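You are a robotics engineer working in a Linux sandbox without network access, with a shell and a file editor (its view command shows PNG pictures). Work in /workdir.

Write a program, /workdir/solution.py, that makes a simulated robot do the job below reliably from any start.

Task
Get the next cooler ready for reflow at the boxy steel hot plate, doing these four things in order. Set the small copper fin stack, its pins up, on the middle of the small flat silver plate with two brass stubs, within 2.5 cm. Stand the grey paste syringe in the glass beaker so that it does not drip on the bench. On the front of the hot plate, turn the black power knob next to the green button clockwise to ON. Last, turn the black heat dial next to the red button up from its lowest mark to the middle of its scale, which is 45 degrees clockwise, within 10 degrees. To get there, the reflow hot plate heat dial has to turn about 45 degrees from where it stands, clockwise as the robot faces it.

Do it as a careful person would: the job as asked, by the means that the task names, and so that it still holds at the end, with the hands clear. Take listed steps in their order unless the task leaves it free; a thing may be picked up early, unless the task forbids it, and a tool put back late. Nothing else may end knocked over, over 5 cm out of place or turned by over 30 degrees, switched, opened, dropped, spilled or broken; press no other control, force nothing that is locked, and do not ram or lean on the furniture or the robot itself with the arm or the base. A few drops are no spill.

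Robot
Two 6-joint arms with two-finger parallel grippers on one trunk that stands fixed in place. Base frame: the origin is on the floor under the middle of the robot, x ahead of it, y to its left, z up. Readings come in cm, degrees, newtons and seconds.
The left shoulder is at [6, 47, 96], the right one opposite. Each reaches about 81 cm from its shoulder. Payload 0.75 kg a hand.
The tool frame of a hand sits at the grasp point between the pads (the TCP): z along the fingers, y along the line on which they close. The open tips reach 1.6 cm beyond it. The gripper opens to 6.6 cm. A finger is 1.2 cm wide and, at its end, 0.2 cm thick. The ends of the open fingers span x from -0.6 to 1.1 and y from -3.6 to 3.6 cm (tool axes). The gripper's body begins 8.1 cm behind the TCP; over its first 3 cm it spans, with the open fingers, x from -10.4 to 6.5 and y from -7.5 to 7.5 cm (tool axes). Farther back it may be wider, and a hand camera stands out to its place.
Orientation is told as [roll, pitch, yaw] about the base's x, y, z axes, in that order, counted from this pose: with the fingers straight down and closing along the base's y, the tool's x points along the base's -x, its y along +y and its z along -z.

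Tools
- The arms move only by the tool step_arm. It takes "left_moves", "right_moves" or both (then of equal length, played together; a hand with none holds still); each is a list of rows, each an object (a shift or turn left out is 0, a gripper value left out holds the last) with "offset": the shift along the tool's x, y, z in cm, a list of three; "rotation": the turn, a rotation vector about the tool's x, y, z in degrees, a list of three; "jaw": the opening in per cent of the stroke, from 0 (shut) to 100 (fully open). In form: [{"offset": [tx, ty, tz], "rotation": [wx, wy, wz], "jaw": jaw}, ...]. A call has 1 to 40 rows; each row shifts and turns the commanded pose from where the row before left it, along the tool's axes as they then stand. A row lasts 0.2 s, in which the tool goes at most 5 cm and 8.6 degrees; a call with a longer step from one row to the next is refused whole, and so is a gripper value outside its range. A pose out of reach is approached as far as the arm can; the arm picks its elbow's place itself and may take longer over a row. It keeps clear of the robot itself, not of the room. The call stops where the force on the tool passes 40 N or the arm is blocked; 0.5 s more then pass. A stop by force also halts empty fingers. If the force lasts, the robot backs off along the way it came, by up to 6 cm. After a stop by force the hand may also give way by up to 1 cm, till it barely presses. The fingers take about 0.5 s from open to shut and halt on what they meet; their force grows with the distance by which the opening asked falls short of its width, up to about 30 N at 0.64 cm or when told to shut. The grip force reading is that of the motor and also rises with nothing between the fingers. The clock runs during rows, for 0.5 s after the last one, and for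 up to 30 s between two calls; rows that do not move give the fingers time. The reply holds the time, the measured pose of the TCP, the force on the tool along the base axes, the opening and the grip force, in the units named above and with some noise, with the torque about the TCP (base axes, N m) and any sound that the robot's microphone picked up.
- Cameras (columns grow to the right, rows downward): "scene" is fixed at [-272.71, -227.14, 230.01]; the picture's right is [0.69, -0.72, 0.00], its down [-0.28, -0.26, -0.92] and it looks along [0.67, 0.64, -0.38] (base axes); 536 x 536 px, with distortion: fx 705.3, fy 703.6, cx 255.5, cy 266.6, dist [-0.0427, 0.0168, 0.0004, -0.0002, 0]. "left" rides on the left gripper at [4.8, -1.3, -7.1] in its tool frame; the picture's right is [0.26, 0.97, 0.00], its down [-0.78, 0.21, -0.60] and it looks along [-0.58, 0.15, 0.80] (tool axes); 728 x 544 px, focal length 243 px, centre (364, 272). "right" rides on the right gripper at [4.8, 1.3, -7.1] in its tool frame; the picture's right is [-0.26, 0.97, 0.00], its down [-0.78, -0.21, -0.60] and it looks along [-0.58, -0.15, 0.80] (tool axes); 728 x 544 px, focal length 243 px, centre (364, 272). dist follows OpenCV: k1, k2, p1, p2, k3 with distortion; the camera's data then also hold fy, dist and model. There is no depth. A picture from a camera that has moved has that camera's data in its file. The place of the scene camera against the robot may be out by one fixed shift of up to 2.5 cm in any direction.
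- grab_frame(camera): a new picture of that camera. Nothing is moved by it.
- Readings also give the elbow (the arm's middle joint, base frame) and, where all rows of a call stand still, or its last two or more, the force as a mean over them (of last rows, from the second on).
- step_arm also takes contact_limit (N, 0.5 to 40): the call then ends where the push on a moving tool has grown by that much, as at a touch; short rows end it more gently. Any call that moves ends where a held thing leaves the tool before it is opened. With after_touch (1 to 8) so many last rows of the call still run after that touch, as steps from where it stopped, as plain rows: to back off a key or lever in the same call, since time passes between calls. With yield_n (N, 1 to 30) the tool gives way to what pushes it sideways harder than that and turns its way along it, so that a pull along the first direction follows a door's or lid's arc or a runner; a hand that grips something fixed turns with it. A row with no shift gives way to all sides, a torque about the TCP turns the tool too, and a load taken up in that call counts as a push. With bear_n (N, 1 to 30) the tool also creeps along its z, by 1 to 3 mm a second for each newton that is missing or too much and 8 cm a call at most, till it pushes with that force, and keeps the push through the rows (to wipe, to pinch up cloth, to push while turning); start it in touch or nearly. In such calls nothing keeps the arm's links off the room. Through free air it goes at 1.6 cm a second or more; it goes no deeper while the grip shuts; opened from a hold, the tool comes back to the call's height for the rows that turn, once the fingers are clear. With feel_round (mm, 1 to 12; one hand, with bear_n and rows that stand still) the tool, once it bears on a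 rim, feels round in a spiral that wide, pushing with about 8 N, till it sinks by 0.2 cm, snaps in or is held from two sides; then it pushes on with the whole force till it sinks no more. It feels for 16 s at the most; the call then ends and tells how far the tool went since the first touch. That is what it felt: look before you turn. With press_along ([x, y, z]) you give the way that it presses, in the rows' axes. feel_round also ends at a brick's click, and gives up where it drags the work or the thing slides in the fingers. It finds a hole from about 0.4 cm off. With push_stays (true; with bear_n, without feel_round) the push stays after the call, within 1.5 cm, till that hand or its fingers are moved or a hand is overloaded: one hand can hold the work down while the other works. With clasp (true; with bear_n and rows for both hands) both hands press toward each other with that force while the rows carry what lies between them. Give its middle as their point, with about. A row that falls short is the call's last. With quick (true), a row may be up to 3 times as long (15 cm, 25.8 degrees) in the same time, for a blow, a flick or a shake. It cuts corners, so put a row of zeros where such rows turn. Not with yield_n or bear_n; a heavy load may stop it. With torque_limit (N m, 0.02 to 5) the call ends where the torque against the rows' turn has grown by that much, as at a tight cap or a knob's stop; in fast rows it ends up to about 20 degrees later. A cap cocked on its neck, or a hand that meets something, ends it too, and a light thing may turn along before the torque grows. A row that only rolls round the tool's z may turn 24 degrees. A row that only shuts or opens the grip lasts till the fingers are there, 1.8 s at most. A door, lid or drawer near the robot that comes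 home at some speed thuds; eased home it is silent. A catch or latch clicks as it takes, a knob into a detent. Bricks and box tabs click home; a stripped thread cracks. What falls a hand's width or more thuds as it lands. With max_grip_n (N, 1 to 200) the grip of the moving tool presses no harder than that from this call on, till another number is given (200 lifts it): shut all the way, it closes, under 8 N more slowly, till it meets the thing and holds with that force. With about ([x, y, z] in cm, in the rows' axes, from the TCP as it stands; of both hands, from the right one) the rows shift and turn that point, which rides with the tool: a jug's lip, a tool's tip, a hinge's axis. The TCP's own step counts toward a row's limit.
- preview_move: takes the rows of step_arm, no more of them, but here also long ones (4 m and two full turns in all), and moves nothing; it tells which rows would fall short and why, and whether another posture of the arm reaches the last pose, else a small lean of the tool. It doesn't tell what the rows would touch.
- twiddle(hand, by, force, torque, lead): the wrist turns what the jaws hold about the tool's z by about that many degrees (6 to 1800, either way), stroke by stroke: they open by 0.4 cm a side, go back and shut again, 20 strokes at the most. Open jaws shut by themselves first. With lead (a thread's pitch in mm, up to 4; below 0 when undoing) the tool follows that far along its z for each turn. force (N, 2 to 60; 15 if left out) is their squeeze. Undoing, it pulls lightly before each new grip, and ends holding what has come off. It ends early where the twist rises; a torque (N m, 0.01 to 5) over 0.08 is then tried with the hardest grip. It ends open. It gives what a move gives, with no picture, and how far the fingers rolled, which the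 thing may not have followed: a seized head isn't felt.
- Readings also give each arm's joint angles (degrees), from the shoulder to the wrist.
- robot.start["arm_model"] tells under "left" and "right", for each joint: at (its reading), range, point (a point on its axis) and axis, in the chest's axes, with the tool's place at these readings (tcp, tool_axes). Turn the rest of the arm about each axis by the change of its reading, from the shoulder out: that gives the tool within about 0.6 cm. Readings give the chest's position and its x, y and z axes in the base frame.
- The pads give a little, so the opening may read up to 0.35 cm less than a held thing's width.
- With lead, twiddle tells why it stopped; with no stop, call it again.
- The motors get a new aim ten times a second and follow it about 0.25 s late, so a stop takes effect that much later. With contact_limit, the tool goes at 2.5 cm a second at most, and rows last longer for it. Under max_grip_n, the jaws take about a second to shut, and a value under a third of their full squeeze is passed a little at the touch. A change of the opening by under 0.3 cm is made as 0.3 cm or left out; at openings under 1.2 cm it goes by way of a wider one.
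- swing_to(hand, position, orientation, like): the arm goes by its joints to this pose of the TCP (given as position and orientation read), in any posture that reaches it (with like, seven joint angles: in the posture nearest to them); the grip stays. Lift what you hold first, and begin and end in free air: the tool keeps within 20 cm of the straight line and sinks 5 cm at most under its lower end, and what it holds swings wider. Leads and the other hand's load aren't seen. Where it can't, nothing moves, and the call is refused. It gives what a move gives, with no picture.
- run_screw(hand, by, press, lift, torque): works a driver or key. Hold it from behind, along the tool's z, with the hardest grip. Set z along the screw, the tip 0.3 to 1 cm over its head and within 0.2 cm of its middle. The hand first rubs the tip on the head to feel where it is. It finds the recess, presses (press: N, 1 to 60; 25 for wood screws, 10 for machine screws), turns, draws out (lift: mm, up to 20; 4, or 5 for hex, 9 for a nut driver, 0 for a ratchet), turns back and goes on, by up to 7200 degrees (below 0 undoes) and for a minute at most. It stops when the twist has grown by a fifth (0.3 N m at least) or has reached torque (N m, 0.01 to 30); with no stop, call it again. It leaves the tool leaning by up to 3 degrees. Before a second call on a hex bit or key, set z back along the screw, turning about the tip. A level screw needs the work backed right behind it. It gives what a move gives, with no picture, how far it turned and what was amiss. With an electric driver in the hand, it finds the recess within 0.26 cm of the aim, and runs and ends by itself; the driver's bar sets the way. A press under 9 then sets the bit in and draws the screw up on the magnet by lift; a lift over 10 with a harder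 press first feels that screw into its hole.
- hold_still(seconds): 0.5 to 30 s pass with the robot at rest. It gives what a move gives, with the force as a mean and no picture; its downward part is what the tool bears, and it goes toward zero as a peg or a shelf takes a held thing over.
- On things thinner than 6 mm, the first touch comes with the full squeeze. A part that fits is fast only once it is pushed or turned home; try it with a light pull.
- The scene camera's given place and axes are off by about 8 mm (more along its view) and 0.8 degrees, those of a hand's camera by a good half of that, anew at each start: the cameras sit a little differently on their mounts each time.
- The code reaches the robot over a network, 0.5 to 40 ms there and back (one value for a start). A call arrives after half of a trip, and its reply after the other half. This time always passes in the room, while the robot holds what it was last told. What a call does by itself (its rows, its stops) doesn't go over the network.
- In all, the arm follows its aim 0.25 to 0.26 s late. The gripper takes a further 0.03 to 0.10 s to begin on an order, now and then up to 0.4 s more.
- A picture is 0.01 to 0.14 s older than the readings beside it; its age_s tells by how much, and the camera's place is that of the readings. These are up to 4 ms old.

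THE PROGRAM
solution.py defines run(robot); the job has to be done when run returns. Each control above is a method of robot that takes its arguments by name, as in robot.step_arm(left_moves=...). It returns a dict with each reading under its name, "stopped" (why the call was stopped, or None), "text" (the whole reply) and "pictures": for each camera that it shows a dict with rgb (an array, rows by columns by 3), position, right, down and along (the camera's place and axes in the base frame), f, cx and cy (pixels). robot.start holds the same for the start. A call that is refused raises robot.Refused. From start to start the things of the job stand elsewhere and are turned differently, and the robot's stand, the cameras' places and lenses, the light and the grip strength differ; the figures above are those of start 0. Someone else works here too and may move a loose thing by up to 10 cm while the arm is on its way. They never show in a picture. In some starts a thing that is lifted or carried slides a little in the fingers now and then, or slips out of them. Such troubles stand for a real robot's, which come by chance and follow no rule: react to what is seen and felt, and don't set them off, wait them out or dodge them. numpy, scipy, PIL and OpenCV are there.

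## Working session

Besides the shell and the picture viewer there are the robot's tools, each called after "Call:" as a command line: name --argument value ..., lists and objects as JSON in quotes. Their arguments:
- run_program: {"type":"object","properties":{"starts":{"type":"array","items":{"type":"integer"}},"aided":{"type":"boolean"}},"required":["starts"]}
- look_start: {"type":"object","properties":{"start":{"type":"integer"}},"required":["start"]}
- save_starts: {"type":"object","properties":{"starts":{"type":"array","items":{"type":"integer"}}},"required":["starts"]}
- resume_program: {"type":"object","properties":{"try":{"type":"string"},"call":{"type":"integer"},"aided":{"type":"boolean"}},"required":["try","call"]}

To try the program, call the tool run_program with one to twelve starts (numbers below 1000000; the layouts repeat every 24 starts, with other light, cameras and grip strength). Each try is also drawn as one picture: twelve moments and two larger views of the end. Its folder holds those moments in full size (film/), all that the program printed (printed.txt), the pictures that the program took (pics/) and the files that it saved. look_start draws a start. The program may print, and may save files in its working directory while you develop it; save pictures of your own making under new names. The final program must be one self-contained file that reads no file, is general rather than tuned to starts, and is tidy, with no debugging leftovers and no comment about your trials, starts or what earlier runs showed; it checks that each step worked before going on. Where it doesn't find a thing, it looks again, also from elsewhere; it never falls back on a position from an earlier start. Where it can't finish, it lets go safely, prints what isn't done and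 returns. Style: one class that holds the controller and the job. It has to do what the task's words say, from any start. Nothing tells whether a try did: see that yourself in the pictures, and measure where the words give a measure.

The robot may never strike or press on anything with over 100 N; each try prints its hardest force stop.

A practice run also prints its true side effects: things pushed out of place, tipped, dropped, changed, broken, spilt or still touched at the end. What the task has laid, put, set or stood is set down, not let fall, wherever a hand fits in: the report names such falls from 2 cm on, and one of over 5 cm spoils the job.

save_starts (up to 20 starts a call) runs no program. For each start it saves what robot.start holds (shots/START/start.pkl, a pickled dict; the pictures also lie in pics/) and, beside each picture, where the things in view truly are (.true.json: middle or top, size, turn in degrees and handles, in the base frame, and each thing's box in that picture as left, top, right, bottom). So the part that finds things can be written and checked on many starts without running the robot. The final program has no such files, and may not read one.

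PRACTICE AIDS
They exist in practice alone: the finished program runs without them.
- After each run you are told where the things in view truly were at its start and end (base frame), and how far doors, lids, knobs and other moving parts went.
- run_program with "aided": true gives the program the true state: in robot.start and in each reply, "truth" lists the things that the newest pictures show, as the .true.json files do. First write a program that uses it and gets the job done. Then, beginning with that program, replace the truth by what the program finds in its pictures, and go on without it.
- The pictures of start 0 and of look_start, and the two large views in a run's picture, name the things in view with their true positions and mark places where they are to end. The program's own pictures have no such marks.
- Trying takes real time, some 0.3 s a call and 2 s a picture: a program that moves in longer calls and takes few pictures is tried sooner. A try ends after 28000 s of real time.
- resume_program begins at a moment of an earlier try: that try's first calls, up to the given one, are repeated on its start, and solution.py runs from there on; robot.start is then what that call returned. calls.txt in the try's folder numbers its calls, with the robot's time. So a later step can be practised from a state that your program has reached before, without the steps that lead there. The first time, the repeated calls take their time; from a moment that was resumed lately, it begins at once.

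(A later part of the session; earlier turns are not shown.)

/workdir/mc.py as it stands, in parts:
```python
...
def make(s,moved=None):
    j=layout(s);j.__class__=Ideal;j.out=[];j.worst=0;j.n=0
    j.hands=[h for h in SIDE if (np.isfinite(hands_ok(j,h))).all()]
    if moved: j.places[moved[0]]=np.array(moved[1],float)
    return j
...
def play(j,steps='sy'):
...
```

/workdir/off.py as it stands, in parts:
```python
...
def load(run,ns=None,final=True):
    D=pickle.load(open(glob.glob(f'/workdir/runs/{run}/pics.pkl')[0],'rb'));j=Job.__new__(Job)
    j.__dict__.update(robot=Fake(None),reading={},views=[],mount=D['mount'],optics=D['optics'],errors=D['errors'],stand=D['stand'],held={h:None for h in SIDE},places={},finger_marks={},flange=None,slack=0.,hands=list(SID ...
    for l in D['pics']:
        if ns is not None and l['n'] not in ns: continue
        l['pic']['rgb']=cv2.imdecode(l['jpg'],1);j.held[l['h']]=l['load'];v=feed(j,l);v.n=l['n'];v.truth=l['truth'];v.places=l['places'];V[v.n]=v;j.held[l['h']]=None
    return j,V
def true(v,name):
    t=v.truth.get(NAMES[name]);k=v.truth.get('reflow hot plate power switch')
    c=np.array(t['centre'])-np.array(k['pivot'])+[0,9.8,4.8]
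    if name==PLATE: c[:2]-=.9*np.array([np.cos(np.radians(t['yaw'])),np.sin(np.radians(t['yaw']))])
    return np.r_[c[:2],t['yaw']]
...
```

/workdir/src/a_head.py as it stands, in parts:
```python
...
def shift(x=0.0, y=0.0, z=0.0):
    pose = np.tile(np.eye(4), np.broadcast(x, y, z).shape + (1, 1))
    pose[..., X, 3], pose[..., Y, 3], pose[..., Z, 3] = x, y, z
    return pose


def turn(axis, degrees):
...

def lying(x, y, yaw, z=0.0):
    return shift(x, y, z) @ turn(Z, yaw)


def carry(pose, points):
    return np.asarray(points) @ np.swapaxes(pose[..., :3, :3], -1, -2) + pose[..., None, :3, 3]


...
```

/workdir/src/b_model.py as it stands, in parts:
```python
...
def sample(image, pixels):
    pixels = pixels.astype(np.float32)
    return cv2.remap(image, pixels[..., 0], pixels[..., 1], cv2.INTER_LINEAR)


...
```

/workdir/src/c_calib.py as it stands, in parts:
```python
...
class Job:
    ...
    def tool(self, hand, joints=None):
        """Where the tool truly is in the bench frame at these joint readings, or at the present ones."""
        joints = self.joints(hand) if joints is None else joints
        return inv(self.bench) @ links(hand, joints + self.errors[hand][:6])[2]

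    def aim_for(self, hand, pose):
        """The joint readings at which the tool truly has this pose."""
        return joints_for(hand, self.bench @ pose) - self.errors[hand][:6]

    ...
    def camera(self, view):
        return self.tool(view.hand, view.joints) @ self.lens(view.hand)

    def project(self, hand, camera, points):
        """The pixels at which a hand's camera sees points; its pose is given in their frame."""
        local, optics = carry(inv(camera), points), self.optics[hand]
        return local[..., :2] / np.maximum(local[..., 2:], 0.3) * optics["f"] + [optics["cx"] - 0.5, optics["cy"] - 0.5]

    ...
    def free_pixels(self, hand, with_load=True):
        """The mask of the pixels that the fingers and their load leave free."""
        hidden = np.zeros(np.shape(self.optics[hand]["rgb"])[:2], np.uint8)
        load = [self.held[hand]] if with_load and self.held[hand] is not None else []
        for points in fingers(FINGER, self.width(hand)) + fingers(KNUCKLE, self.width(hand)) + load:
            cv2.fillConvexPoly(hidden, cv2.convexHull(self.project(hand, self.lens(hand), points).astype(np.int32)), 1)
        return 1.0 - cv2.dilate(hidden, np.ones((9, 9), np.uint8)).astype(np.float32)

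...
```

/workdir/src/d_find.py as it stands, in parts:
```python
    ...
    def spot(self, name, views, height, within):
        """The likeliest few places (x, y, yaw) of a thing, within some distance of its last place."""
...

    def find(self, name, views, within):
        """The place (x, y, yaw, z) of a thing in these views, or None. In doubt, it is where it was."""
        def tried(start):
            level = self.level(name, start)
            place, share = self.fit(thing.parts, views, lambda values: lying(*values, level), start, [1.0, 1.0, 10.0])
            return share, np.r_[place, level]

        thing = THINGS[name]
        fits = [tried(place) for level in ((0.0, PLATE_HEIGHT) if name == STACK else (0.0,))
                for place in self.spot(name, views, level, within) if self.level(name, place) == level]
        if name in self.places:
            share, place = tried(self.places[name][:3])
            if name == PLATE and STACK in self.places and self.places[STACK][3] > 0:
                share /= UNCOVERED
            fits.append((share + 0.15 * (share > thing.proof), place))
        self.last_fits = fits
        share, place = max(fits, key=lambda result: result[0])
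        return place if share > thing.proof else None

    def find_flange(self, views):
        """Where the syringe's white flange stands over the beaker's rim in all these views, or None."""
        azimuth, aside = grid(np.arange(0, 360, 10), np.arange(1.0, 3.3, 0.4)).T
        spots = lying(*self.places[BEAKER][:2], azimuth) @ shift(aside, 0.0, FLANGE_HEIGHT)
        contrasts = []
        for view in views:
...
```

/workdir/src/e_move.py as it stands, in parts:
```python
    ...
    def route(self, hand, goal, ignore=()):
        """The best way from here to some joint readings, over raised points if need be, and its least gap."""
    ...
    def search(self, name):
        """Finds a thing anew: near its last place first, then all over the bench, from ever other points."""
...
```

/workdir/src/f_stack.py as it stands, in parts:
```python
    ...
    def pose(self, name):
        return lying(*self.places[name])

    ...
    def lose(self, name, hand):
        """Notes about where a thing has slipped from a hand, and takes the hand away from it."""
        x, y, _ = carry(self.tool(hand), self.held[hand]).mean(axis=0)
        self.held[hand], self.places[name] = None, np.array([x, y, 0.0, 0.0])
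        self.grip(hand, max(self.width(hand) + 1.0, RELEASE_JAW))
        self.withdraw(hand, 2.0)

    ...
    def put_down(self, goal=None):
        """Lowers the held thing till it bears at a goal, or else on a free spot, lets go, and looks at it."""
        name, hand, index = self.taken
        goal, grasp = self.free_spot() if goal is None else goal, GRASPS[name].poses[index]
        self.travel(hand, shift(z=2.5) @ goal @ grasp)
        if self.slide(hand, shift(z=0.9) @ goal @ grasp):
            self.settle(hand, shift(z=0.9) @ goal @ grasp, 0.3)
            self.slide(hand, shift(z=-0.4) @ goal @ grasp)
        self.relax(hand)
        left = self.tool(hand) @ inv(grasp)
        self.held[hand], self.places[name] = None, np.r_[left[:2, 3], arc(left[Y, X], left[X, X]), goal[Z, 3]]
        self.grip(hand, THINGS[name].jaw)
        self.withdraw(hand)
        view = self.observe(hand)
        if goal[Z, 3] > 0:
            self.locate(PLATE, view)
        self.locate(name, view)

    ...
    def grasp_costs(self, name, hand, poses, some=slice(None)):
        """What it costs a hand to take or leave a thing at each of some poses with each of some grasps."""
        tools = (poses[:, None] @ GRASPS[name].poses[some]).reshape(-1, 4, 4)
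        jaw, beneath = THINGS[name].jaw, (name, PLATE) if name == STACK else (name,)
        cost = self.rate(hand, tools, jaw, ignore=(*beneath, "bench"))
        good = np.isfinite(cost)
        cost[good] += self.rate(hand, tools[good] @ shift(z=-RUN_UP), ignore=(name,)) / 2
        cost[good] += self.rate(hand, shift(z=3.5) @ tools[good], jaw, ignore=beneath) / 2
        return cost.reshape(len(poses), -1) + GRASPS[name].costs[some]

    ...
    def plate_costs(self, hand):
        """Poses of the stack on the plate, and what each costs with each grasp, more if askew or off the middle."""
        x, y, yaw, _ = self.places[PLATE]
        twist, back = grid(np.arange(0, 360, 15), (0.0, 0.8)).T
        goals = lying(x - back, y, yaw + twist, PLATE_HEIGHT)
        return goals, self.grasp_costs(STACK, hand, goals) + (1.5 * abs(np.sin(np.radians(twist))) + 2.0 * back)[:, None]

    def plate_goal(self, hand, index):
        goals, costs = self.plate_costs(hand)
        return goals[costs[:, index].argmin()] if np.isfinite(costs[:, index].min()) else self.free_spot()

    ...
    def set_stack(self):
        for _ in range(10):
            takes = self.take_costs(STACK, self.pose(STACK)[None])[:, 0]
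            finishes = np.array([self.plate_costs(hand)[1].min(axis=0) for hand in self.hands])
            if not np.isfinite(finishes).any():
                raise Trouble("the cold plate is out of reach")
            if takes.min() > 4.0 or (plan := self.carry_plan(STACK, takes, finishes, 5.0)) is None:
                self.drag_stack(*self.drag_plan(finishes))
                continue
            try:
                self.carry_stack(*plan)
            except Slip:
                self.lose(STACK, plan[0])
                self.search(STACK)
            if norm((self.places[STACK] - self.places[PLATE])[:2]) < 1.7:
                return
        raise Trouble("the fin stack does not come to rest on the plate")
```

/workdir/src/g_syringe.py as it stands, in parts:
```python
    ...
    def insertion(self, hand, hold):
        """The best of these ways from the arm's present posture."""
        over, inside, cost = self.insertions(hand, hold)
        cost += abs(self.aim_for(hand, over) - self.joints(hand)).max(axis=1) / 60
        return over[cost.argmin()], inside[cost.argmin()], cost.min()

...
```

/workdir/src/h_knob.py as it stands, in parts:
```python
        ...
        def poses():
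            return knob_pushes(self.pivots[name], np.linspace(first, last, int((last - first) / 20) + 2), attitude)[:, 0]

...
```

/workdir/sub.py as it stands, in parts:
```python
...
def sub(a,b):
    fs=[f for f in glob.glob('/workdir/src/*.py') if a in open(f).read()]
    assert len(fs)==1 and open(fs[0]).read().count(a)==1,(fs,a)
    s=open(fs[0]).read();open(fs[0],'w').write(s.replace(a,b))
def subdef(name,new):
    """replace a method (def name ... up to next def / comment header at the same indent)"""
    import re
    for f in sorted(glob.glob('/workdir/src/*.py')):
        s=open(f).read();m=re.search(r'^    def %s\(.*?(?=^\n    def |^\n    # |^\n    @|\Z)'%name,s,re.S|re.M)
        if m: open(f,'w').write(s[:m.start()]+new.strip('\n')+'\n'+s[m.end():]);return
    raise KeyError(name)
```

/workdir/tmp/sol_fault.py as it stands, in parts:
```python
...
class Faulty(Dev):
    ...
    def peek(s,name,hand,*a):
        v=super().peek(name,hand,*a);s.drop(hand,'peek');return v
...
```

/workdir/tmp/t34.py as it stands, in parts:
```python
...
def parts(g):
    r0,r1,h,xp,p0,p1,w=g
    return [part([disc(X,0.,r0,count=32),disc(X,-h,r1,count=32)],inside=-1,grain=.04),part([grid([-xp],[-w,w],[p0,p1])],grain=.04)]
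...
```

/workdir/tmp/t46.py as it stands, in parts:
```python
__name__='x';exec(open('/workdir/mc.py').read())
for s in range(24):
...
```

View /workdir/tmp/a.png

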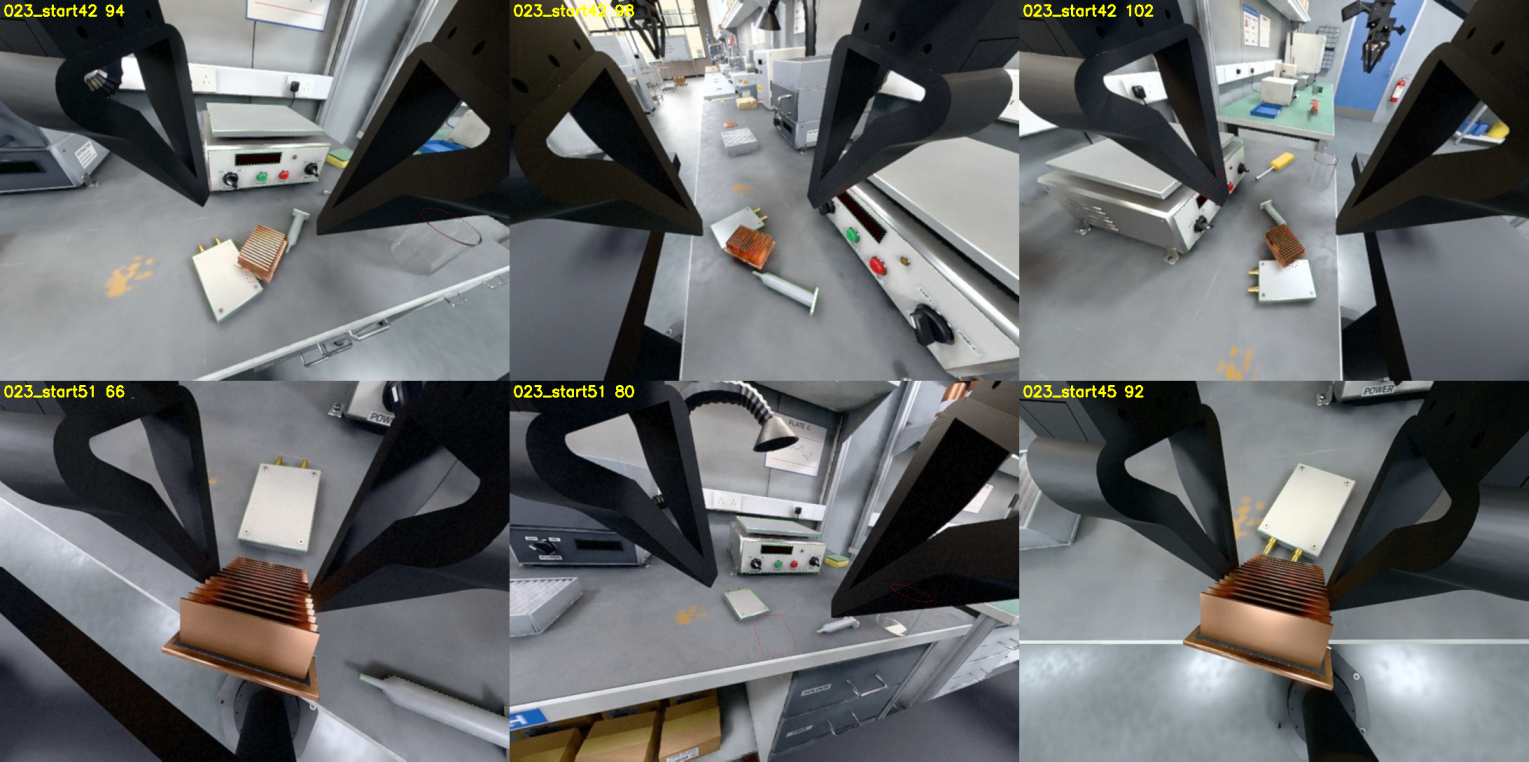

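```bash
cd /workdir; cat mc.py; cat off.py; cat tmp/sol_fault.py; cat tmp/show.py; cat sub.py; ls runs 2>/dev/null | tail -3; ls
```

```text
# usage: mc.py NAMEKEY seed count  -- ideal execution of the planners with one thing moved
import os;os.environ['OMP_NUM_THREADS']=os.environ['OPENBLAS_NUM_THREADS']='1'
exec(open('/workdir/lay.py').read())
def place(P): return np.r_[P[:2,3],arc(P[1,0],P[0,0]),P[2,3]]
class Ideal(Job):
    def drag(s,name,hand,touch,pull): s.out.append('drag'+str(pull[:2,3].round(0)));s.places[name][:2]+=pull[:2,3];s.n+=1
    def drag_stack(s,*a): s.drag(STACK,*a)
    def carry_stack(s,hand,index,spot):
        s.out.append('%s%.1f'%(hand[0],s.last_cost));s.worst=max(s.worst,s.last_cost);s.n+=1
        s.taken=STACK,hand,index;del s.places[STACK];s.places[STACK]=place(s.plate_goal(hand,index) if spot is None else spot)
    def carry_syringe(s,hand,index,spot):
        s.out.append('%s%.1f'%(hand[0],s.last_cost));s.worst=max(s.worst,s.last_cost);s.n+=1
        if spot is None: return True
        s.places[SYRINGE]=place(spot)
    def syringe_stands(s): s.flange=np.r_[s.places[BEAKER][:2],FLANGE_HEIGHT];return True
    def twist(s,name,hand,hold,a,b): s.out.append('t%s%.0f:%.1f'%(hand[0],b,s.last_cost));s.worst=max(s.worst,s.last_cost);return True
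    def push(s,name,hand,hold,a,b): s.out.append('p%s%.0f:%.1f'%(hand[0],b,s.last_cost));s.worst=max(s.worst,s.last_cost);return True
    def read_knob(s,name,hand,felt): return min(felt,90) if name[0]=='p' or s.out[-1][0]=='t' else felt-3
HULL={STACK:THINGS[STACK].skin,SYRINGE:THINGS[SYRINGE].skin,PLATE:shell((-5,6.8),(-3.5,3.5),(0,1.4)),BEAKER:disc(Z,1.,3.6)}
def make(s,moved=None):
    j=layout(s);j.__class__=Ideal;j.out=[];j.worst=0;j.n=0
    j.hands=[h for h in SIDE if (np.isfinite(hands_ok(j,h))).all()]
    if moved: j.places[moved[0]]=np.array(moved[1],float)
    return j
def hands_ok(j,h):
    azimuth,tilt,roll,away=grid(np.arange(-60,61,10),(22,36,50),(-30,0,30),(24,30,36)).T
    P=j.places;j.places={};j.slack=4.;c=j.rate(h,shift(-2.,0,3.)@pointing(azimuth,tilt,roll)@shift(z=-away));j.places=P;j.slack=0.
    return np.array([0. if (c<1).sum()>=15 else np.inf])
def perturb(j,name,rng,lo=5):
    p0=j.places[name].copy()
    for _ in range(200):
        a=rng.uniform(0,2*np.pi);r=rng.uniform(lo,10);p=p0+[r*np.cos(a),r*np.sin(a),rng.uniform(-25,25),0]
        pts=carry(lying(*p),HULL[name])
        if min(j.distance(pts,(name,'bench')).min(),(pts[:,0]+29.5).min())>.8 and pts[:,0].max()<-.5: j.places[name]=p;return p
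def play(j,steps='sy'):
    try:
        if 's' in steps: j.set_stack()
        else: j.places[STACK]=j.places[PLATE]+[0,0,0,1.4]
        j.out.append('|')
        if 'y' in steps: j.stand_syringe()
        else: j.syringe_stands();del j.places[SYRINGE]
        j.out.append('|')
        if 'p' in steps: j.turn_knob('power knob',90.,True)
        if 'h' in steps: j.turn_knob('heat dial',45.)
        return True
    except Trouble as e: j.out.append('FAIL '+str(e));return False
if __name__=='__main__':
    name,steps={'stack':(STACK,'s'),'plate':(PLATE,'sp'),'syringe':(SYRINGE,'y'),'beaker':(BEAKER,'yh')}[sys.argv[1]]
    rng=np.random.default_rng(int(sys.argv[2]));N=int(sys.argv[3]);bad=0;t=time.time();tot=0
    for k in range(N):
        s=k%24;j=make(s);p=perturb(j,name,rng)
        if p is None: continue
        p=p.copy();ok=play(j,steps);bad+=not ok;tot+=j.n
        if not ok or j.worst>13 or j.n>3: print(s,list(map(float,p.round(1))),*j.out,flush=True)
    print(sys.argv[1],'failed',bad,'of',N,'moves',tot,'%.0f s'%(time.time()-t))
import sys,pickle,time,glob; sys.path.insert(0,'/workdir')
SRC=''.join(open(f).read() for f in sorted(glob.glob('/workdir/src/*.py')))
exec(SRC)
class Fake:
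    def __init__(s,start): s.start=start
    def grab_frame(s,camera): return {'pictures':{camera:s.pic}}
def feed(j,l):
    j.robot.pic=l['pic'];j.reading.update(l['read']);return j.snap(l['h'])
def draw(j,v,things,reach=2):
    im=(255*(np.clip(v.colour[:,:,::-1],0,255)/255)**.8).astype('u1')
    for parts,pose in things:
        m=j.trace(v,parts,pose,reach)
        for p,r in zip(j.project(v.hand,inv(pose)@j.camera(v),m[:,:3]),m): 
            if 0<=p[0]<727 and 0<=p[1]<543: im[int(round(p[1])),int(round(p[0]))]=(0,255,0) if r[7]>.06 and abs(r[6])<1.2 else (0,0,255)
    return np.ascontiguousarray(im[::-1,::-1])
np.set_printoptions(linewidth=200,suppress=True,precision=2)
NAMES={STACK:'pasted fin stack',PLATE:'dull cold plate',SYRINGE:'paste syringe',BEAKER:'glass beaker'}
def load(run,ns=None,final=True):
    D=pickle.load(open(glob.glob(f'/workdir/runs/{run}/pics.pkl')[0],'rb'));j=Job.__new__(Job)
    j.__dict__.update(robot=Fake(None),reading={},views=[],mount=D['mount'],optics=D['optics'],errors=D['errors'],stand=D['stand'],held={h:None for h in SIDE},places={},finger_marks={},flange=None,slack=0.,hands=list(SIDE),strain={h:np.zeros(6) for h in SIDE},pivots=dict(KNOBS));V={}
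    for l in D['pics']:
        if ns is not None and l['n'] not in ns: continue
        l['pic']['rgb']=cv2.imdecode(l['jpg'],1);j.held[l['h']]=l['load'];v=feed(j,l);v.n=l['n'];v.truth=l['truth'];v.places=l['places'];V[v.n]=v;j.held[l['h']]=None
    return j,V
def true(v,name):
    t=v.truth.get(NAMES[name]);k=v.truth.get('reflow hot plate power switch')
    c=np.array(t['centre'])-np.array(k['pivot'])+[0,9.8,4.8]
    if name==PLATE: c[:2]-=.9*np.array([np.cos(np.radians(t['yaw'])),np.sin(np.radians(t['yaw']))])
    return np.r_[c[:2],t['yaw']]
def tile(ims,cols,out='/workdir/tmp/a.png',scale=1.):
    ims=list(ims)
    while len(ims)%cols: ims.append(ims[0]*0)
    cv2.imwrite(out,cv2.resize(np.vstack([np.hstack(ims[i:i+cols]) for i in range(0,len(ims),cols)]),None,fx=scale,fy=scale,interpolation=cv2.INTER_AREA))
def label(im,t): cv2.putText(im,str(t),(5,22),0,.7,(0,255,255),2);return im
exec(open('/workdir/devjob.py').read())
class Faulty(Dev):
    def arm(s):
        k=int(os.getcwd().split('start')[-1]) if 'start' in os.getcwd() else 0
        s.faults={STACK:['peek','travel',None][k%3],SYRINGE:['lift','travel','lift','peek'][k%4]};s.say('faults',s.faults)
    def drop(s,hand,when):
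        if s.held[hand] is not None and s.faults.get(s.watch)==when:
            s.faults[s.watch]=None;s.say('FAULT',s.watch,when,fmt(s.tool(hand)))
            s.robot.step_arm(**{hand+'_moves':[{'jaw':min(100,(s.width(hand)+1.)/6.6*100)},{}]});s.n+=1;s.step(hand,[{'jaw':0},{},{}])
    def lift(s,hand,pose):
        super().lift(hand,pose);s.drop(hand,'lift')
    def peek(s,name,hand,*a):
        v=super().peek(name,hand,*a);s.drop(hand,'peek');return v
    def drive(s,hand,path,pace,**k):
        if s.held[hand] is not None and pace==1.6 and s.faults.get(s.watch)=='travel':
            super().drive(hand,[s.joints(hand)*.7+path[0]*.3],pace);s.drop(hand,'travel')
        return super().drive(hand,path,pace,**k)
    def turn_knob(s,*a,**k): pass
def run(robot):
    j=Faulty(robot);j.arm()
    try: j.run()
    finally: j.save()
exec(open('/workdir/off.py').read())
# show.py cols scale run:n,n,n ...
ims=[]
for a in sys.argv[3:]:
    run,ns=a.split(':');ns=[int(x) for x in ns.split(',')] if ns[0]!='-' else int(ns)
    if isinstance(ns,int): ns=[p['n'] for p in pickle.load(open(glob.glob(f'/workdir/runs/{run}/pics.pkl')[0],'rb'))['pics']][ns:]
    j,V=load(run,ns)
    ims+=[label(draw(j,v,[(HOT_PLATE,np.eye(4))]+[(THINGS[n].parts,lying(*p)) for n,p in v.places.items()]),f'{run} {k}') for k,v in V.items()]
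tile(ims,int(sys.argv[1]),scale=float(sys.argv[2]))
import glob
def sub(a,b):
    fs=[f for f in glob.glob('/workdir/src/*.py') if a in open(f).read()]
    assert len(fs)==1 and open(fs[0]).read().count(a)==1,(fs,a)
    s=open(fs[0]).read();open(fs[0],'w').write(s.replace(a,b))
def subdef(name,new):
    """replace a method (def name ... up to next def / comment header at the same indent)"""
    import re
    for f in sorted(glob.glob('/workdir/src/*.py')):
        s=open(f).read();m=re.search(r'^    def %s\(.*?(?=^\n    def |^\n    # |^\n    @|\Z)'%name,s,re.S|re.M)
        if m: open(f,'w').write(s[:m.start()]+new.strip('\n')+'\n'+s[m.end():]);return
    raise KeyError(name)
023_start45
023_start46
023_start51
__pycache__
ana.py
build.sh
dev.py
devjob.py
fing.py
fit1.py
fit2.py
kin.py
lay.py
lg.sh
mc.py
meas.py
mont.py
off.py
pics
runs
sfm.py
sheet.py
shots
solution.py
src
start0
sub.py
summ.py
tmp
```

```bash
cd /workdir; cp -r src tmp/src_bak_0700; cat > tmp/e1.py <<'EOF'
from sub import *
sub('''def lying(x, y, yaw, z=0.0):
    return shift(x, y, z) @ turn(Z, yaw)
''','''def lying(x, y, yaw, z=0.0, roll=0.0, pitch=0.0):
    """The pose for a place."""
    return shift(x, y, z) @ turn(X, roll) @ turn(Y, pitch) @ turn(Z, yaw)
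''')
subdef('find','''
    def find(self, name, views, within):
        """The place of a thing in these views, or None. In doubt, it lies flat, and where it was."""
        def tried(start, doubt=(1.0, 1.0, 10.0)):
            fixed = start[len(doubt):]
            place, share = self.fit(thing.parts, views, lambda values: lying(*values, *fixed), start[:len(doubt)], doubt)
            return share, np.r_[place, fixed]

        thing = THINGS[name]
        starts = [[np.r_[place, level, 0.0, 0.0] for place in self.spot(name, views, level, within)]
                  for level in ((0.0, PLATE_HEIGHT) if name == STACK else (0.0,))]
        fits = [tried(start) for start in np.vstack(starts) if self.level(name, start) == start[3]]
        if name in GRASPS and name in self.places and len(views) > 1:
            askew = [tried(best, (1.0, 1.0, 10.0, 1.0, 8.0, 8.0)) for best, *_ in starts]
            fits += [(share - 0.15, place) for share, place in askew if place[3] > 0.3]
        if name in self.places:
            share, place = tried(self.places[name])
            if name == PLATE and STACK in self.places and self.places[STACK][3] > 0:
                share /= UNCOVERED
            fits.append((share + 0.15 * (share > thing.proof), place))
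        self.last_fits = fits
        share, place = max(fits, key=lambda result: result[0])
        return place if share > thing.proof else None
''')
sub('np.array([x, y, 0.0, 0.0])','np.r_[x, y, np.zeros(4)]')
sub('goal[Z, 3]]\n','goal[Z, 3], 0.0, 0.0]\n')
sub('x, y, yaw, _ = self.places[PLATE]','x, y, yaw = self.places[PLATE][:3]')
EOF
PYTHONPATH=. python3 tmp/e1.py; grep -n "find fin stack" runs/023_start42/log.txt; grep -n "##" runs/023_start42/log.txt | cut -c1-200 | head -30
```

```text
83:46 find fin stack [39, 43, 46] [ -3.79   6.77 110.69   0.  ] true [ -3.7   6.7   1.1 -69.    0. ] [0.77, 0.26, 0.28, 0.11, 0.13]
92:49 find fin stack [49] [ -3.64   6.81 110.82   0.  ] true [ -3.7   6.7   1.1 -69.    0. ] [0.19, 0.22, 0.97, 0.47, 0.3, 1.12]
127:68 find fin stack [68] [-10.43   6.66 108.92   0.  ] true [-10.5   6.5   1.1 -71.    0. ] [0.29, 0.95, 0.17, 0.31, 0.22, 1.12]
134:71 find fin stack [71] [-10.44   6.67 108.78   0.  ] true [-10.5   6.5   1.1 -71.    0. ] [0.33, 0.53, 0.11, 0.24, 0.17, 1.11]
188:98 find fin stack [94, 98] None true [-17.8   7.4   2.8 -43.    4. ] [0.4, 0.21, 0.24, 0.26, 0.27, 0.24]
189:98 ## find fin stack 2 None true [-17.8   7.4   2.8 -43.    4. ] 0.40
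198:102 find fin stack [94, 98, 102] None true [-17.8   7.4   2.8 -43.    4. ] [0.31, 0.18, 0.23, 0.17, 0.14, 0.16]
199:102 ## find fin stack 3 None true [-17.8   7.4   2.8 -43.    4. ] 0.31
221:113 find fin stack [106, 109, 113] None true [-17.8   7.4   2.8 -43.    4. ] [0.37, 0.1, 0.21, 0.37, 0.13, 0.21]
222:113 ## find fin stack 3 None true [-17.8   7.4   2.8 -43.    4. ] 0.37
223:113 find fin stack [106, 109, 113] None true [-17.8   7.4   2.8 -43.    4. ] [0.26, 0.17, 0.19, 0.19, 0.2, 0.2]
224:113 ## find fin stack 6 None true [-17.8   7.4   2.8 -43.    4. ] 0.26
246:124 find fin stack [117, 121, 124] None true [-17.8   7.4   2.8 -43.    4. ] [0.11, 0.05, 0.07, 0.2, 0.29, 0.22]
247:124 ## find fin stack 3 None true [-17.8   7.4   2.8 -43.    4. ] 0.29
248:124 find fin stack [117, 121, 124] None true [-17.8   7.4   2.8 -43.    4. ] [0.23, 0.18, 0.15, 0.15, 0.11, 0.17]
249:124 ## find fin stack 9 None true [-17.8   7.4   2.8 -43.    4. ] 0.23
1:0 ## faults {'fin stack': 'peek', 'syringe': 'lift'}
85:46 ## state stack.pkl
86:46 ## drag left P[-7.  0.  0.]
128:68 ## plan fin stack left 27 None 0.4
160:85 ## in-hand jump fin stack [-0.1 -0.2 -0.2] [1.3 1.3 5.2] z 9.6
162:85 ## STOP stopped in row 13 (left hand): the held thing left P[-17.    7.8   9.6]
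163:85 ## SLIP fin stack P[-17.    7.8   9.6]
174:91 ## fell to [-17.8   7.4   2.8 -43.    4. ]
189:98 ## find fin stack 2 None true [-17.8   7.4   2.8 -43.    4. ] 0.40
199:102 ## find fin stack 3 None true [-17.8   7.4   2.8 -43.    4. ] 0.31
222:113 ## find fin stack 3 None true [-17.8   7.4   2.8 -43.    4. ] 0.37
224:113 ## find fin stack 6 None true [-17.8   7.4   2.8 -43.    4. ] 0.26
247:124 ## find fin stack 3 None true [-17.8   7.4   2.8 -43.    4. ] 0.29
249:124 ## find fin stack 9 None true [-17.8   7.4   2.8 -43.    4. ] 0.23
253:125 ## real 378 s, cpu 88, clock 247, 252 MB
```

```bash
cd /workdir; grep -H "fell to" runs/*/log.txt | cut -c1-160; cat lay.py
```

```text
runs/014_start2/log.txt:97 ## fell to [ -8.9  -5.9   1.1 118.    0. ]
runs/015_start19/log.txt:89 ## fell to [-8.8 -5.2  1.1 59.   0. ]
runs/018_start18/log.txt:90 ## fell to [-10.5   7.4   1.1 -63.    0. ]
runs/021_start31/log.txt:70 ## fell to [-14.1  -2.9   1.1  53.    0. ]
runs/021_start36/log.txt:78 ## fell to [ -3.4 -24.9   1.1 -83.    0. ]
runs/022_start23/log.txt:68 ## fell to [-13.2  -6.    1.1  55.    0. ]
runs/023_start38/log.txt:134 ## fell to [-19.    5.3   0.9 -58.   90. ]
runs/023_start40/log.txt:75 ## fell to [-13.    5.5   1.1 151.    0. ]
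runs/023_start40/log.txt:142 ## fell to [ -24.6   -1.7    0.9 -171.     0. ]
runs/023_start41/log.txt:108 ## fell to [-22.7  -9.2   0.9  17.   90. ]
runs/023_start42/log.txt:91 ## fell to [-17.8   7.4   2.8 -43.    4. ]
runs/023_start44/log.txt:104 ## fell to [-21.5   4.5   0.9 -49.    0. ]
runs/023_start45/log.txt:100 ## fell to [-51.8 102.7 -83.9 101.    0. ]
runs/023_start46/log.txt:72 ## fell to [ -7.    4.6   1.1 174.    0. ]
runs/023_start46/log.txt:143 ## fell to [-24.3   1.2   0.9  82.    0. ]
runs/023_start51/log.txt:74 ## fell to [-16.4   5.9 -83.9  25.    0. ]
exec(open('/workdir/off.py').read())
import json
def layout(s):
    T={}
    for c in ['scene','left','right']:
        for t in json.load(open(f'/workdir/shots/{s}/pics/000_{c}.true.json'))['things']: T[t['name']]=t
    d=pickle.load(open(f'/workdir/shots/{s}/start.pkl','rb'))
    j=Job(Fake(d));j.slack=0.;j.hands=list(SIDE)
    j.stand=np.r_[np.array(T['reflow hot plate power switch']['pivot'])-[0,9.8,4.8],0]
    v=SimpleNamespace(truth=T)
    for n in NAMES: j.places[n]=np.r_[true(v,n),0.]
    return j
```

```bash
cd /workdir; sed -i 's/np.r_\[true(v,n),0.\]/np.r_[true(v,n),0.,0.,0.]/' lay.py
sed -i 's/def place(P): return np.r_\[P\[:2,3\],arc(P\[1,0\],P\[0,0\]),P\[2,3\]\]/def place(P): return np.r_[P[:2,3],arc(P[1,0],P[0,0]),P[2,3],0,0]/; s/rng.uniform(-25,25),0\]/rng.uniform(-25,25),0,0,0]/; s/+\[0,0,0,1.4\]/+[0,0,0,1.4,0,0]/' mc.py
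sed -i "s/v.places=l\['places'\]/v.places={k:np.r_[p,0,0][:6] for k,p in l['places'].items()}/" off.py
cat > tmp/t50.py <<'EOF'
exec(open('/workdir/off.py').read())
j,V=load('023_start42',[94,98,102,106,109,113,117,121,124])
for ns in ([94,98],[94,98,102],[106,109,113],[117,121,124],[98,102]):
    j.places=dict(V[ns[-1]].places);t=time.time();p=j.find(STACK,[V[n] for n in ns],16.)
    print(ns,p,true(V[ns[0]],STACK),[round(f[0],2) for f in j.last_fits],'%.1f'%(time.time()-t))
    if ns==[94,98,102]: P=p
j.places[STACK]=P
for n in (94,98,102): print(n,j.find(STACK,[V[n]],13.),[round(f[0],2) for f in j.last_fits])
EOF
python3 tmp/t50.py
```

```text
[94, 98] [-17.91   7.13 135.17   1.58  -7.63   0.96] [-17.8   7.4 -43. ] [np.float64(0.37), np.float64(0.22), np.float64(0.27), np.float64(0.38), np.float64(0.21), np.float64(0.6), np.float64(0.58), np.float64(0.21)] 1.1
[94, 98, 102] [-17.79   7.15 136.29   1.44  -7.71   1.02] [-17.8   7.4 -43. ] [np.float64(0.36), np.float64(0.21), np.float64(0.25), np.float64(0.18), np.float64(0.19), np.float64(0.56), np.float64(0.54), np.float64(0.19)] 1.4
[106, 109, 113] [-18.17   7.   132.47   1.6   -2.94   2.57] [-17.8   7.4 -43. ] [np.float64(0.4), np.float64(0.33), np.float64(0.3), np.float64(0.28), np.float64(0.25), np.float64(0.52), np.float64(0.19), np.float64(0.24)] 2.1
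[117, 121, 124] [-17.75   7.34 136.25   1.5   -1.6    0.05] [-17.8   7.4 -43. ] [np.float64(0.22), np.float64(0.24), np.float64(0.25), np.float64(0.23), np.float64(0.3), np.float64(0.34), np.float64(0.78), np.float64(0.23)] 2.1
[98, 102] [-17.71   7.31 136.66   1.28  -0.24  -0.51] [-17.8   7.4 -43. ] [np.float64(0.3), np.float64(0.23), np.float64(0.24), np.float64(0.25), np.float64(0.16), np.float64(0.62), np.float64(0.62), np.float64(0.22)] 1.6
94 [-17.87   7.12 135.51   1.44  -7.71   1.02] [np.float64(0.28), np.float64(0.57), np.float64(0.34), np.float64(0.22), np.float64(0.45), np.float64(0.82)]
98 [-17.82   7.09 134.3    1.44  -7.71   1.02] [np.float64(0.53), np.float64(0.21), np.float64(0.26), np.float64(0.31), np.float64(0.81)]
102 [-17.68   7.28 137.59   1.44  -7.71   1.02] [np.float64(0.57), np.float64(0.26), np.float64(0.35), np.float64(0.5), np.float64(0.29), np.float64(1.02)]
```

```bash
cd /workdir; cat > tmp/e2.py <<'EOF'
from sub import *
sub('(name, PLATE) if name == STACK else (name,)','(name, PLATE) if poses[0, Z, 3] > 0.3 else (name,)')
sub('''                self.search(STACK)
            if norm(''','''                self.search(STACK)
                continue
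            if norm(''')
EOF
PYTHONPATH=. python3 tmp/e2.py
cat > tmp/t51.py <<'EOF'
import os;os.environ['OMP_NUM_THREADS']=os.environ['OPENBLAS_NUM_THREADS']='1'
exec(open('/workdir/mc.py').read().split("if __name__")[0])
class Peek(Ideal):
    def joints(s,h): return s.q[h]
    def width(s,h): return s.w
    def travel(s,h,p,ignore=()):
        g=s.aim_for(h,p);path,short=s.route(h,g);Q=np.vstack([np.linspace(a,b,8) for a,b in zip([s.q[h],*path],path)])
        c=carry(s.tool(h,Q),s.held[h]).mean(axis=1);s.len+=norm(np.diff(c,axis=0),axis=1).sum();s.xmin=min(s.xmin,c[:,0].min());s.zmax=max(s.zmax,c[:,2].max());s.q[h]=g
    def observe(s,h): return SimpleNamespace(hand=h,joints=s.q[h])
    def report(s,name,hand,index,pose,what):
        grasp=GRASPS[name].poses[index];s.q={hand:s.aim_for(hand,shift(z=3.5)@s.pose(name)@grasp)};s.w=THINGS[name].width;s.len=0;s.xmin=0;s.zmax=0
        x0=s.places[name][0];s.held[hand]=carry(inv(grasp),THINGS[name].skin);s.taken=name,hand,index;P=s.places.pop(name)
        goal=pose();v=s.peek(what,hand,goal,[]);T=s.tool(hand)
        m=carry(s.pose(what),THINGS[what].parts[0].points);m=np.vstack([m+(np.roll(m,k,0)-m)*t for k in(1,2) for t in(0,.25,.5,.75)]) if what==PLATE else m
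        vis=sample(s.free_pixels(hand),s.project(hand,s.camera(v),m)[None]).mean();c=carry(T,s.held[hand]).mean(0);sight=s.camera(v)[:3,3]-m.mean(0)
        s.travel(hand,goal);tilt=np.degrees(np.arccos((T@inv(grasp))[2,2]))
        R.append((what==PLATE,vis,c[0],tilt,s.len,s.xmin,s.zmax))
        print('%2d %-8s %s from x %.0f to %.0f | vis %.2f load %s tilt %.0f el %.0f dist %.0f | way %.0f xmin %.0f zmax %.0f'%(s.s,name[:7],hand[0],x0,s.places[what][0],vis,c.round(0),tilt,arc(sight[2],norm(sight[:2])),norm(sight),s.len,s.xmin,s.zmax))
        s.held[hand]=None;s.places[name]=P
    def carry_stack(s,hand,index,spot):
        if spot is None and 's' in W: s.report(STACK,hand,index,lambda:shift(z=2.5)@s.plate_goal(hand,index)@GRASPS[STACK].poses[index],PLATE)
        super().carry_stack(hand,index,spot)
    def carry_syringe(s,hand,index,spot):
        if spot is None: s.report(SYRINGE,hand,index,lambda:s.insertion(hand,GRASPS[SYRINGE].holds[index])[0],BEAKER)
        return super().carry_syringe(hand,index,spot)
R=[];W=sys.argv[1]
for k in range(24):
    j=make(k);j.__class__=Peek;j.s=k;j.q={h:np.zeros(6) for h in SIDE};play(j,W)
R=np.array(R);print(R.mean(0),R.min(0),R.max(0))
EOF
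python3 tmp/t51.py s & python3 tmp/t51.py y > tmp/y.txt; wait; cat tmp/y.txt
```

```text
 0 fin sta  l from x -23 to -7 | vis 1.00 load [-16.  33.   7.] tilt 36 el 38 dist 23 | way 37 xmin -23 zmax 8
 1 fin sta  l from x -17 to -19 | vis 1.00 load [-12.  28.   7.] tilt 54 el 48 dist 20 | way 48 xmin -19 zmax 10
 2 fin sta  r from x -9 to -15 | vis 0.80 load [-9. 18.  7.] tilt 0 el 44 dist 15 | way 39 xmin -15 zmax 13
 3 fin sta  l from x -6 to -15 | vis 1.00 load [-25.  12.   7.] tilt 54 el 51 dist 20 | way 51 xmin -25 zmax 10
 4 fin sta  l from x -11 to -19 | vis 1.00 load [-25.   0.   5.] tilt 18 el 50 dist 17 | way 35 xmin -25 zmax 8
 5 fin sta  l from x -10 to -8 | vis 1.00 load [-19.  25.   7.] tilt 54 el 46 dist 20 | way 52 xmin -19 zmax 10
 6 fin sta  l from x -27 to -8 | vis 1.00 load [-21.  13.   7.] tilt 36 el 43 dist 22 | way 33 xmin -27 zmax 8
 7 fin sta  r from x -13 to -11 | vis 1.00 load [-20.  10.  10.] tilt 0 el 36 dist 19 | way 29 xmin -20 zmax 10
 8 fin sta  l from x -8 to -7 | vis 1.00 load [-20.  15.   7.] tilt 36 el 43 dist 22 | way 37 xmin -20 zmax 10
 9 fin sta  l from x -4 to -17 | vis 1.00 load [-28.  15.   6.] tilt 54 el 50 dist 20 | way 61 xmin -28 zmax 20
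10 fin sta  l from x -11 to -6 | vis 0.95 load [-12.  32.   5.] tilt 36 el 37 dist 20 | way 45 xmin -12 zmax 8
11 fin sta  r from x -8 to -19 | vis 1.00 load [-28.   7.   7.] tilt 36 el 38 dist 23 | way 41 xmin -28 zmax 10
12 fin sta  r from x -8 to -7 | vis 1.00 load [-14.  13.  10.] tilt 0 el 41 dist 17 | way 49 xmin -14 zmax 13
13 fin sta  l from x -8 to -17 | vis 1.00 load [-17.  13.   7.] tilt 54 el 57 dist 19 | way 36 xmin -18 zmax 10
14 fin sta  l from x -11 to -17 | vis 1.00 load [-10.  29.   7.] tilt 54 el 44 dist 21 | way 56 xmin -17 zmax 10
15 fin sta  l from x -19 to -16 | vis 1.00 load [-29.  20.   7.] tilt 54 el 42 dist 22 | way 43 xmin -29 zmax 10
16 fin sta  l from x -9 to -14 | vis 1.00 load [-24.  11.   5.] tilt 36 el 42 dist 19 | way 36 xmin -24 zmax 8
17 fin sta  r from x -8 to -15 | vis 1.00 load [-24.  22.  10.] tilt 0 el 36 dist 19 | way 45 xmin -24 zmax 10
18 fin sta  l from x -11 to -20 | vis 1.00 load [-30.  10.   5.] tilt 54 el 52 dist 17 | way 47 xmin -30 zmax 10
19 fin sta  l from x -23 to -17 | vis 1.00 load [-20.  30.   5.] tilt 36 el 44 dist 19 | way 44 xmin -23 zmax 8
20 fin sta  l from x -7 to -9 | vis 1.00 load [-15.   8.  10.] tilt 0 el 41 dist 17 | way 23 xmin -15 zmax 10
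21 fin sta  r from x -14 to -16 | vis 0.89 load [-19.  20.  10.] tilt 0 el 45 dist 16 | way 35 xmin -19 zmax 10
22 fin sta  l from x -7 to -16 | vis 1.00 load [-15.  28.   7.] tilt 54 el 56 dist 19 | way 52 xmin -17 zmax 13
23 fin sta  l from x -16 to -9 | vis 1.00 load [-19.  21.   7.] tilt 54 el 47 dist 20 | way 50 xmin -19 zmax 10
[  1.     0.98 -19.62  33.75  42.69 -21.27  10.2 ] [  1.     0.8  -29.82   0.    23.39 -30.44   8.05] [  1.     1.    -8.7   54.    60.88 -12.09  19.88]
 0 syringe  r from x -17 to -22 | vis 1.00 load [-32. -13.  19.] tilt 14 el 49 dist 19 | way 42 xmin -32 zmax 19
 1 syringe  r from x -23 to -23 | vis 1.00 load [-17. -23.  18.] tilt 47 el 50 dist 19 | way 39 xmin -23 zmax 21
 2 syringe  r from x -22 to -23 | vis 1.00 load [-18.  -8.  18.] tilt 50 el 47 dist 19 | way 30 xmin -23 zmax 21
 3 syringe  l from x -25 to -26 | vis 1.00 load [-36. -15.  18.] tilt 37 el 40 dist 20 | way 40 xmin -36 zmax 20
 4 syringe  r from x -20 to -13 | vis 1.00 load [-18. -21.  18.] tilt 44 el 44 dist 19 | way 33 xmin -22 zmax 18
 5 syringe  l from x -23 to -24 | vis 1.00 load [-28.   2.  18.] tilt 43 el 51 dist 19 | way 25 xmin -28 zmax 18
 6 syringe  r from x -12 to -23 | vis 1.00 load [-17. -20.  19.] tilt 22 el 56 dist 19 | way 32 xmin -24 zmax 20
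 7 syringe  r from x -20 to -26 | vis 1.00 load [-33. -20.  18.] tilt 44 el 51 dist 19 | way 43 xmin -33 zmax 21
 8 syringe  l from x -18 to -24 | vis 0.97 load [-18.  -6.  19.] tilt 19 el 57 dist 18 | way 32 xmin -24 zmax 20
 9 syringe  l from x -21 to -14 | vis 1.00 load [-24. -11.  18.] tilt 43 el 42 dist 20 | way 34 xmin -24 zmax 18
10 syringe  r from x -22 to -24 | vis 1.00 load [-31. -15.  18.] tilt 44 el 50 dist 19 | way 39 xmin -31 zmax 18
11 syringe  r from x -22 to -24 | vis 1.00 load [-29. -23.  18.] tilt 50 el 44 dist 20 | way 43 xmin -29 zmax 18
12 syringe  r from x -23 to -26 | vis 1.00 load [-33. -34.  18.] tilt 25 el 76 dist 19 | way 47 xmin -33 zmax 19
13 syringe  l from x -19 to -16 | vis 1.00 load [-20.   0.  18.] tilt 50 el 40 dist 21 | way 29 xmin -20 zmax 18
14 syringe  r from x -21 to -23 | vis 1.00 load [-17. -15.  18.] tilt 44 el 52 dist 19 | way 38 xmin -23 zmax 21
15 syringe  r from x -4 to -23 | vis 1.00 load [-17. -12.  18.] tilt 33 el 56 dist 19 | way 34 xmin -24 zmax 21
16 syringe  r from x -25 to -24 | vis 1.00 load [-31. -17.  18.] tilt 43 el 52 dist 18 | way 31 xmin -31 zmax 18
17 syringe  r from x -26 to -23 | vis 1.00 load [-23. -11.  18.] tilt 22 el 73 dist 20 | way 30 xmin -27 zmax 20
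18 syringe  r from x -14 to -24 | vis 1.00 load [-33. -20.  18.] tilt 44 el 42 dist 20 | way 42 xmin -33 zmax 18
19 syringe  r from x -17 to -21 | vis 1.00 load [-28. -24.  19.] tilt 19 el 50 dist 20 | way 46 xmin -28 zmax 20
20 syringe  l from x -22 to -21 | vis 1.00 load [-27.  -4.  18.] tilt 43 el 64 dist 21 | way 30 xmin -27 zmax 18
21 syringe  r from x -24 to -11 | vis 1.00 load [-18. -15.  19.] tilt 19 el 53 dist 19 | way 32 xmin -24 zmax 20
22 syringe  l from x -24 to -26 | vis 1.00 load [-34. -19.  18.] tilt 61 el 39 dist 19 | way 37 xmin -34 zmax 18
23 syringe  r from x -26 to -23 | vis 1.00 load [-17. -22.  18.] tilt 44 el 51 dist 19 | way 41 xmin -28 zmax 21
[  0.     1.   -24.98  37.78  36.2  -27.55  19.39] [  0.     0.97 -36.38  14.    25.19 -36.38  17.7 ] [  0.     1.   -16.65  61.    47.19 -19.91  21.33]
```

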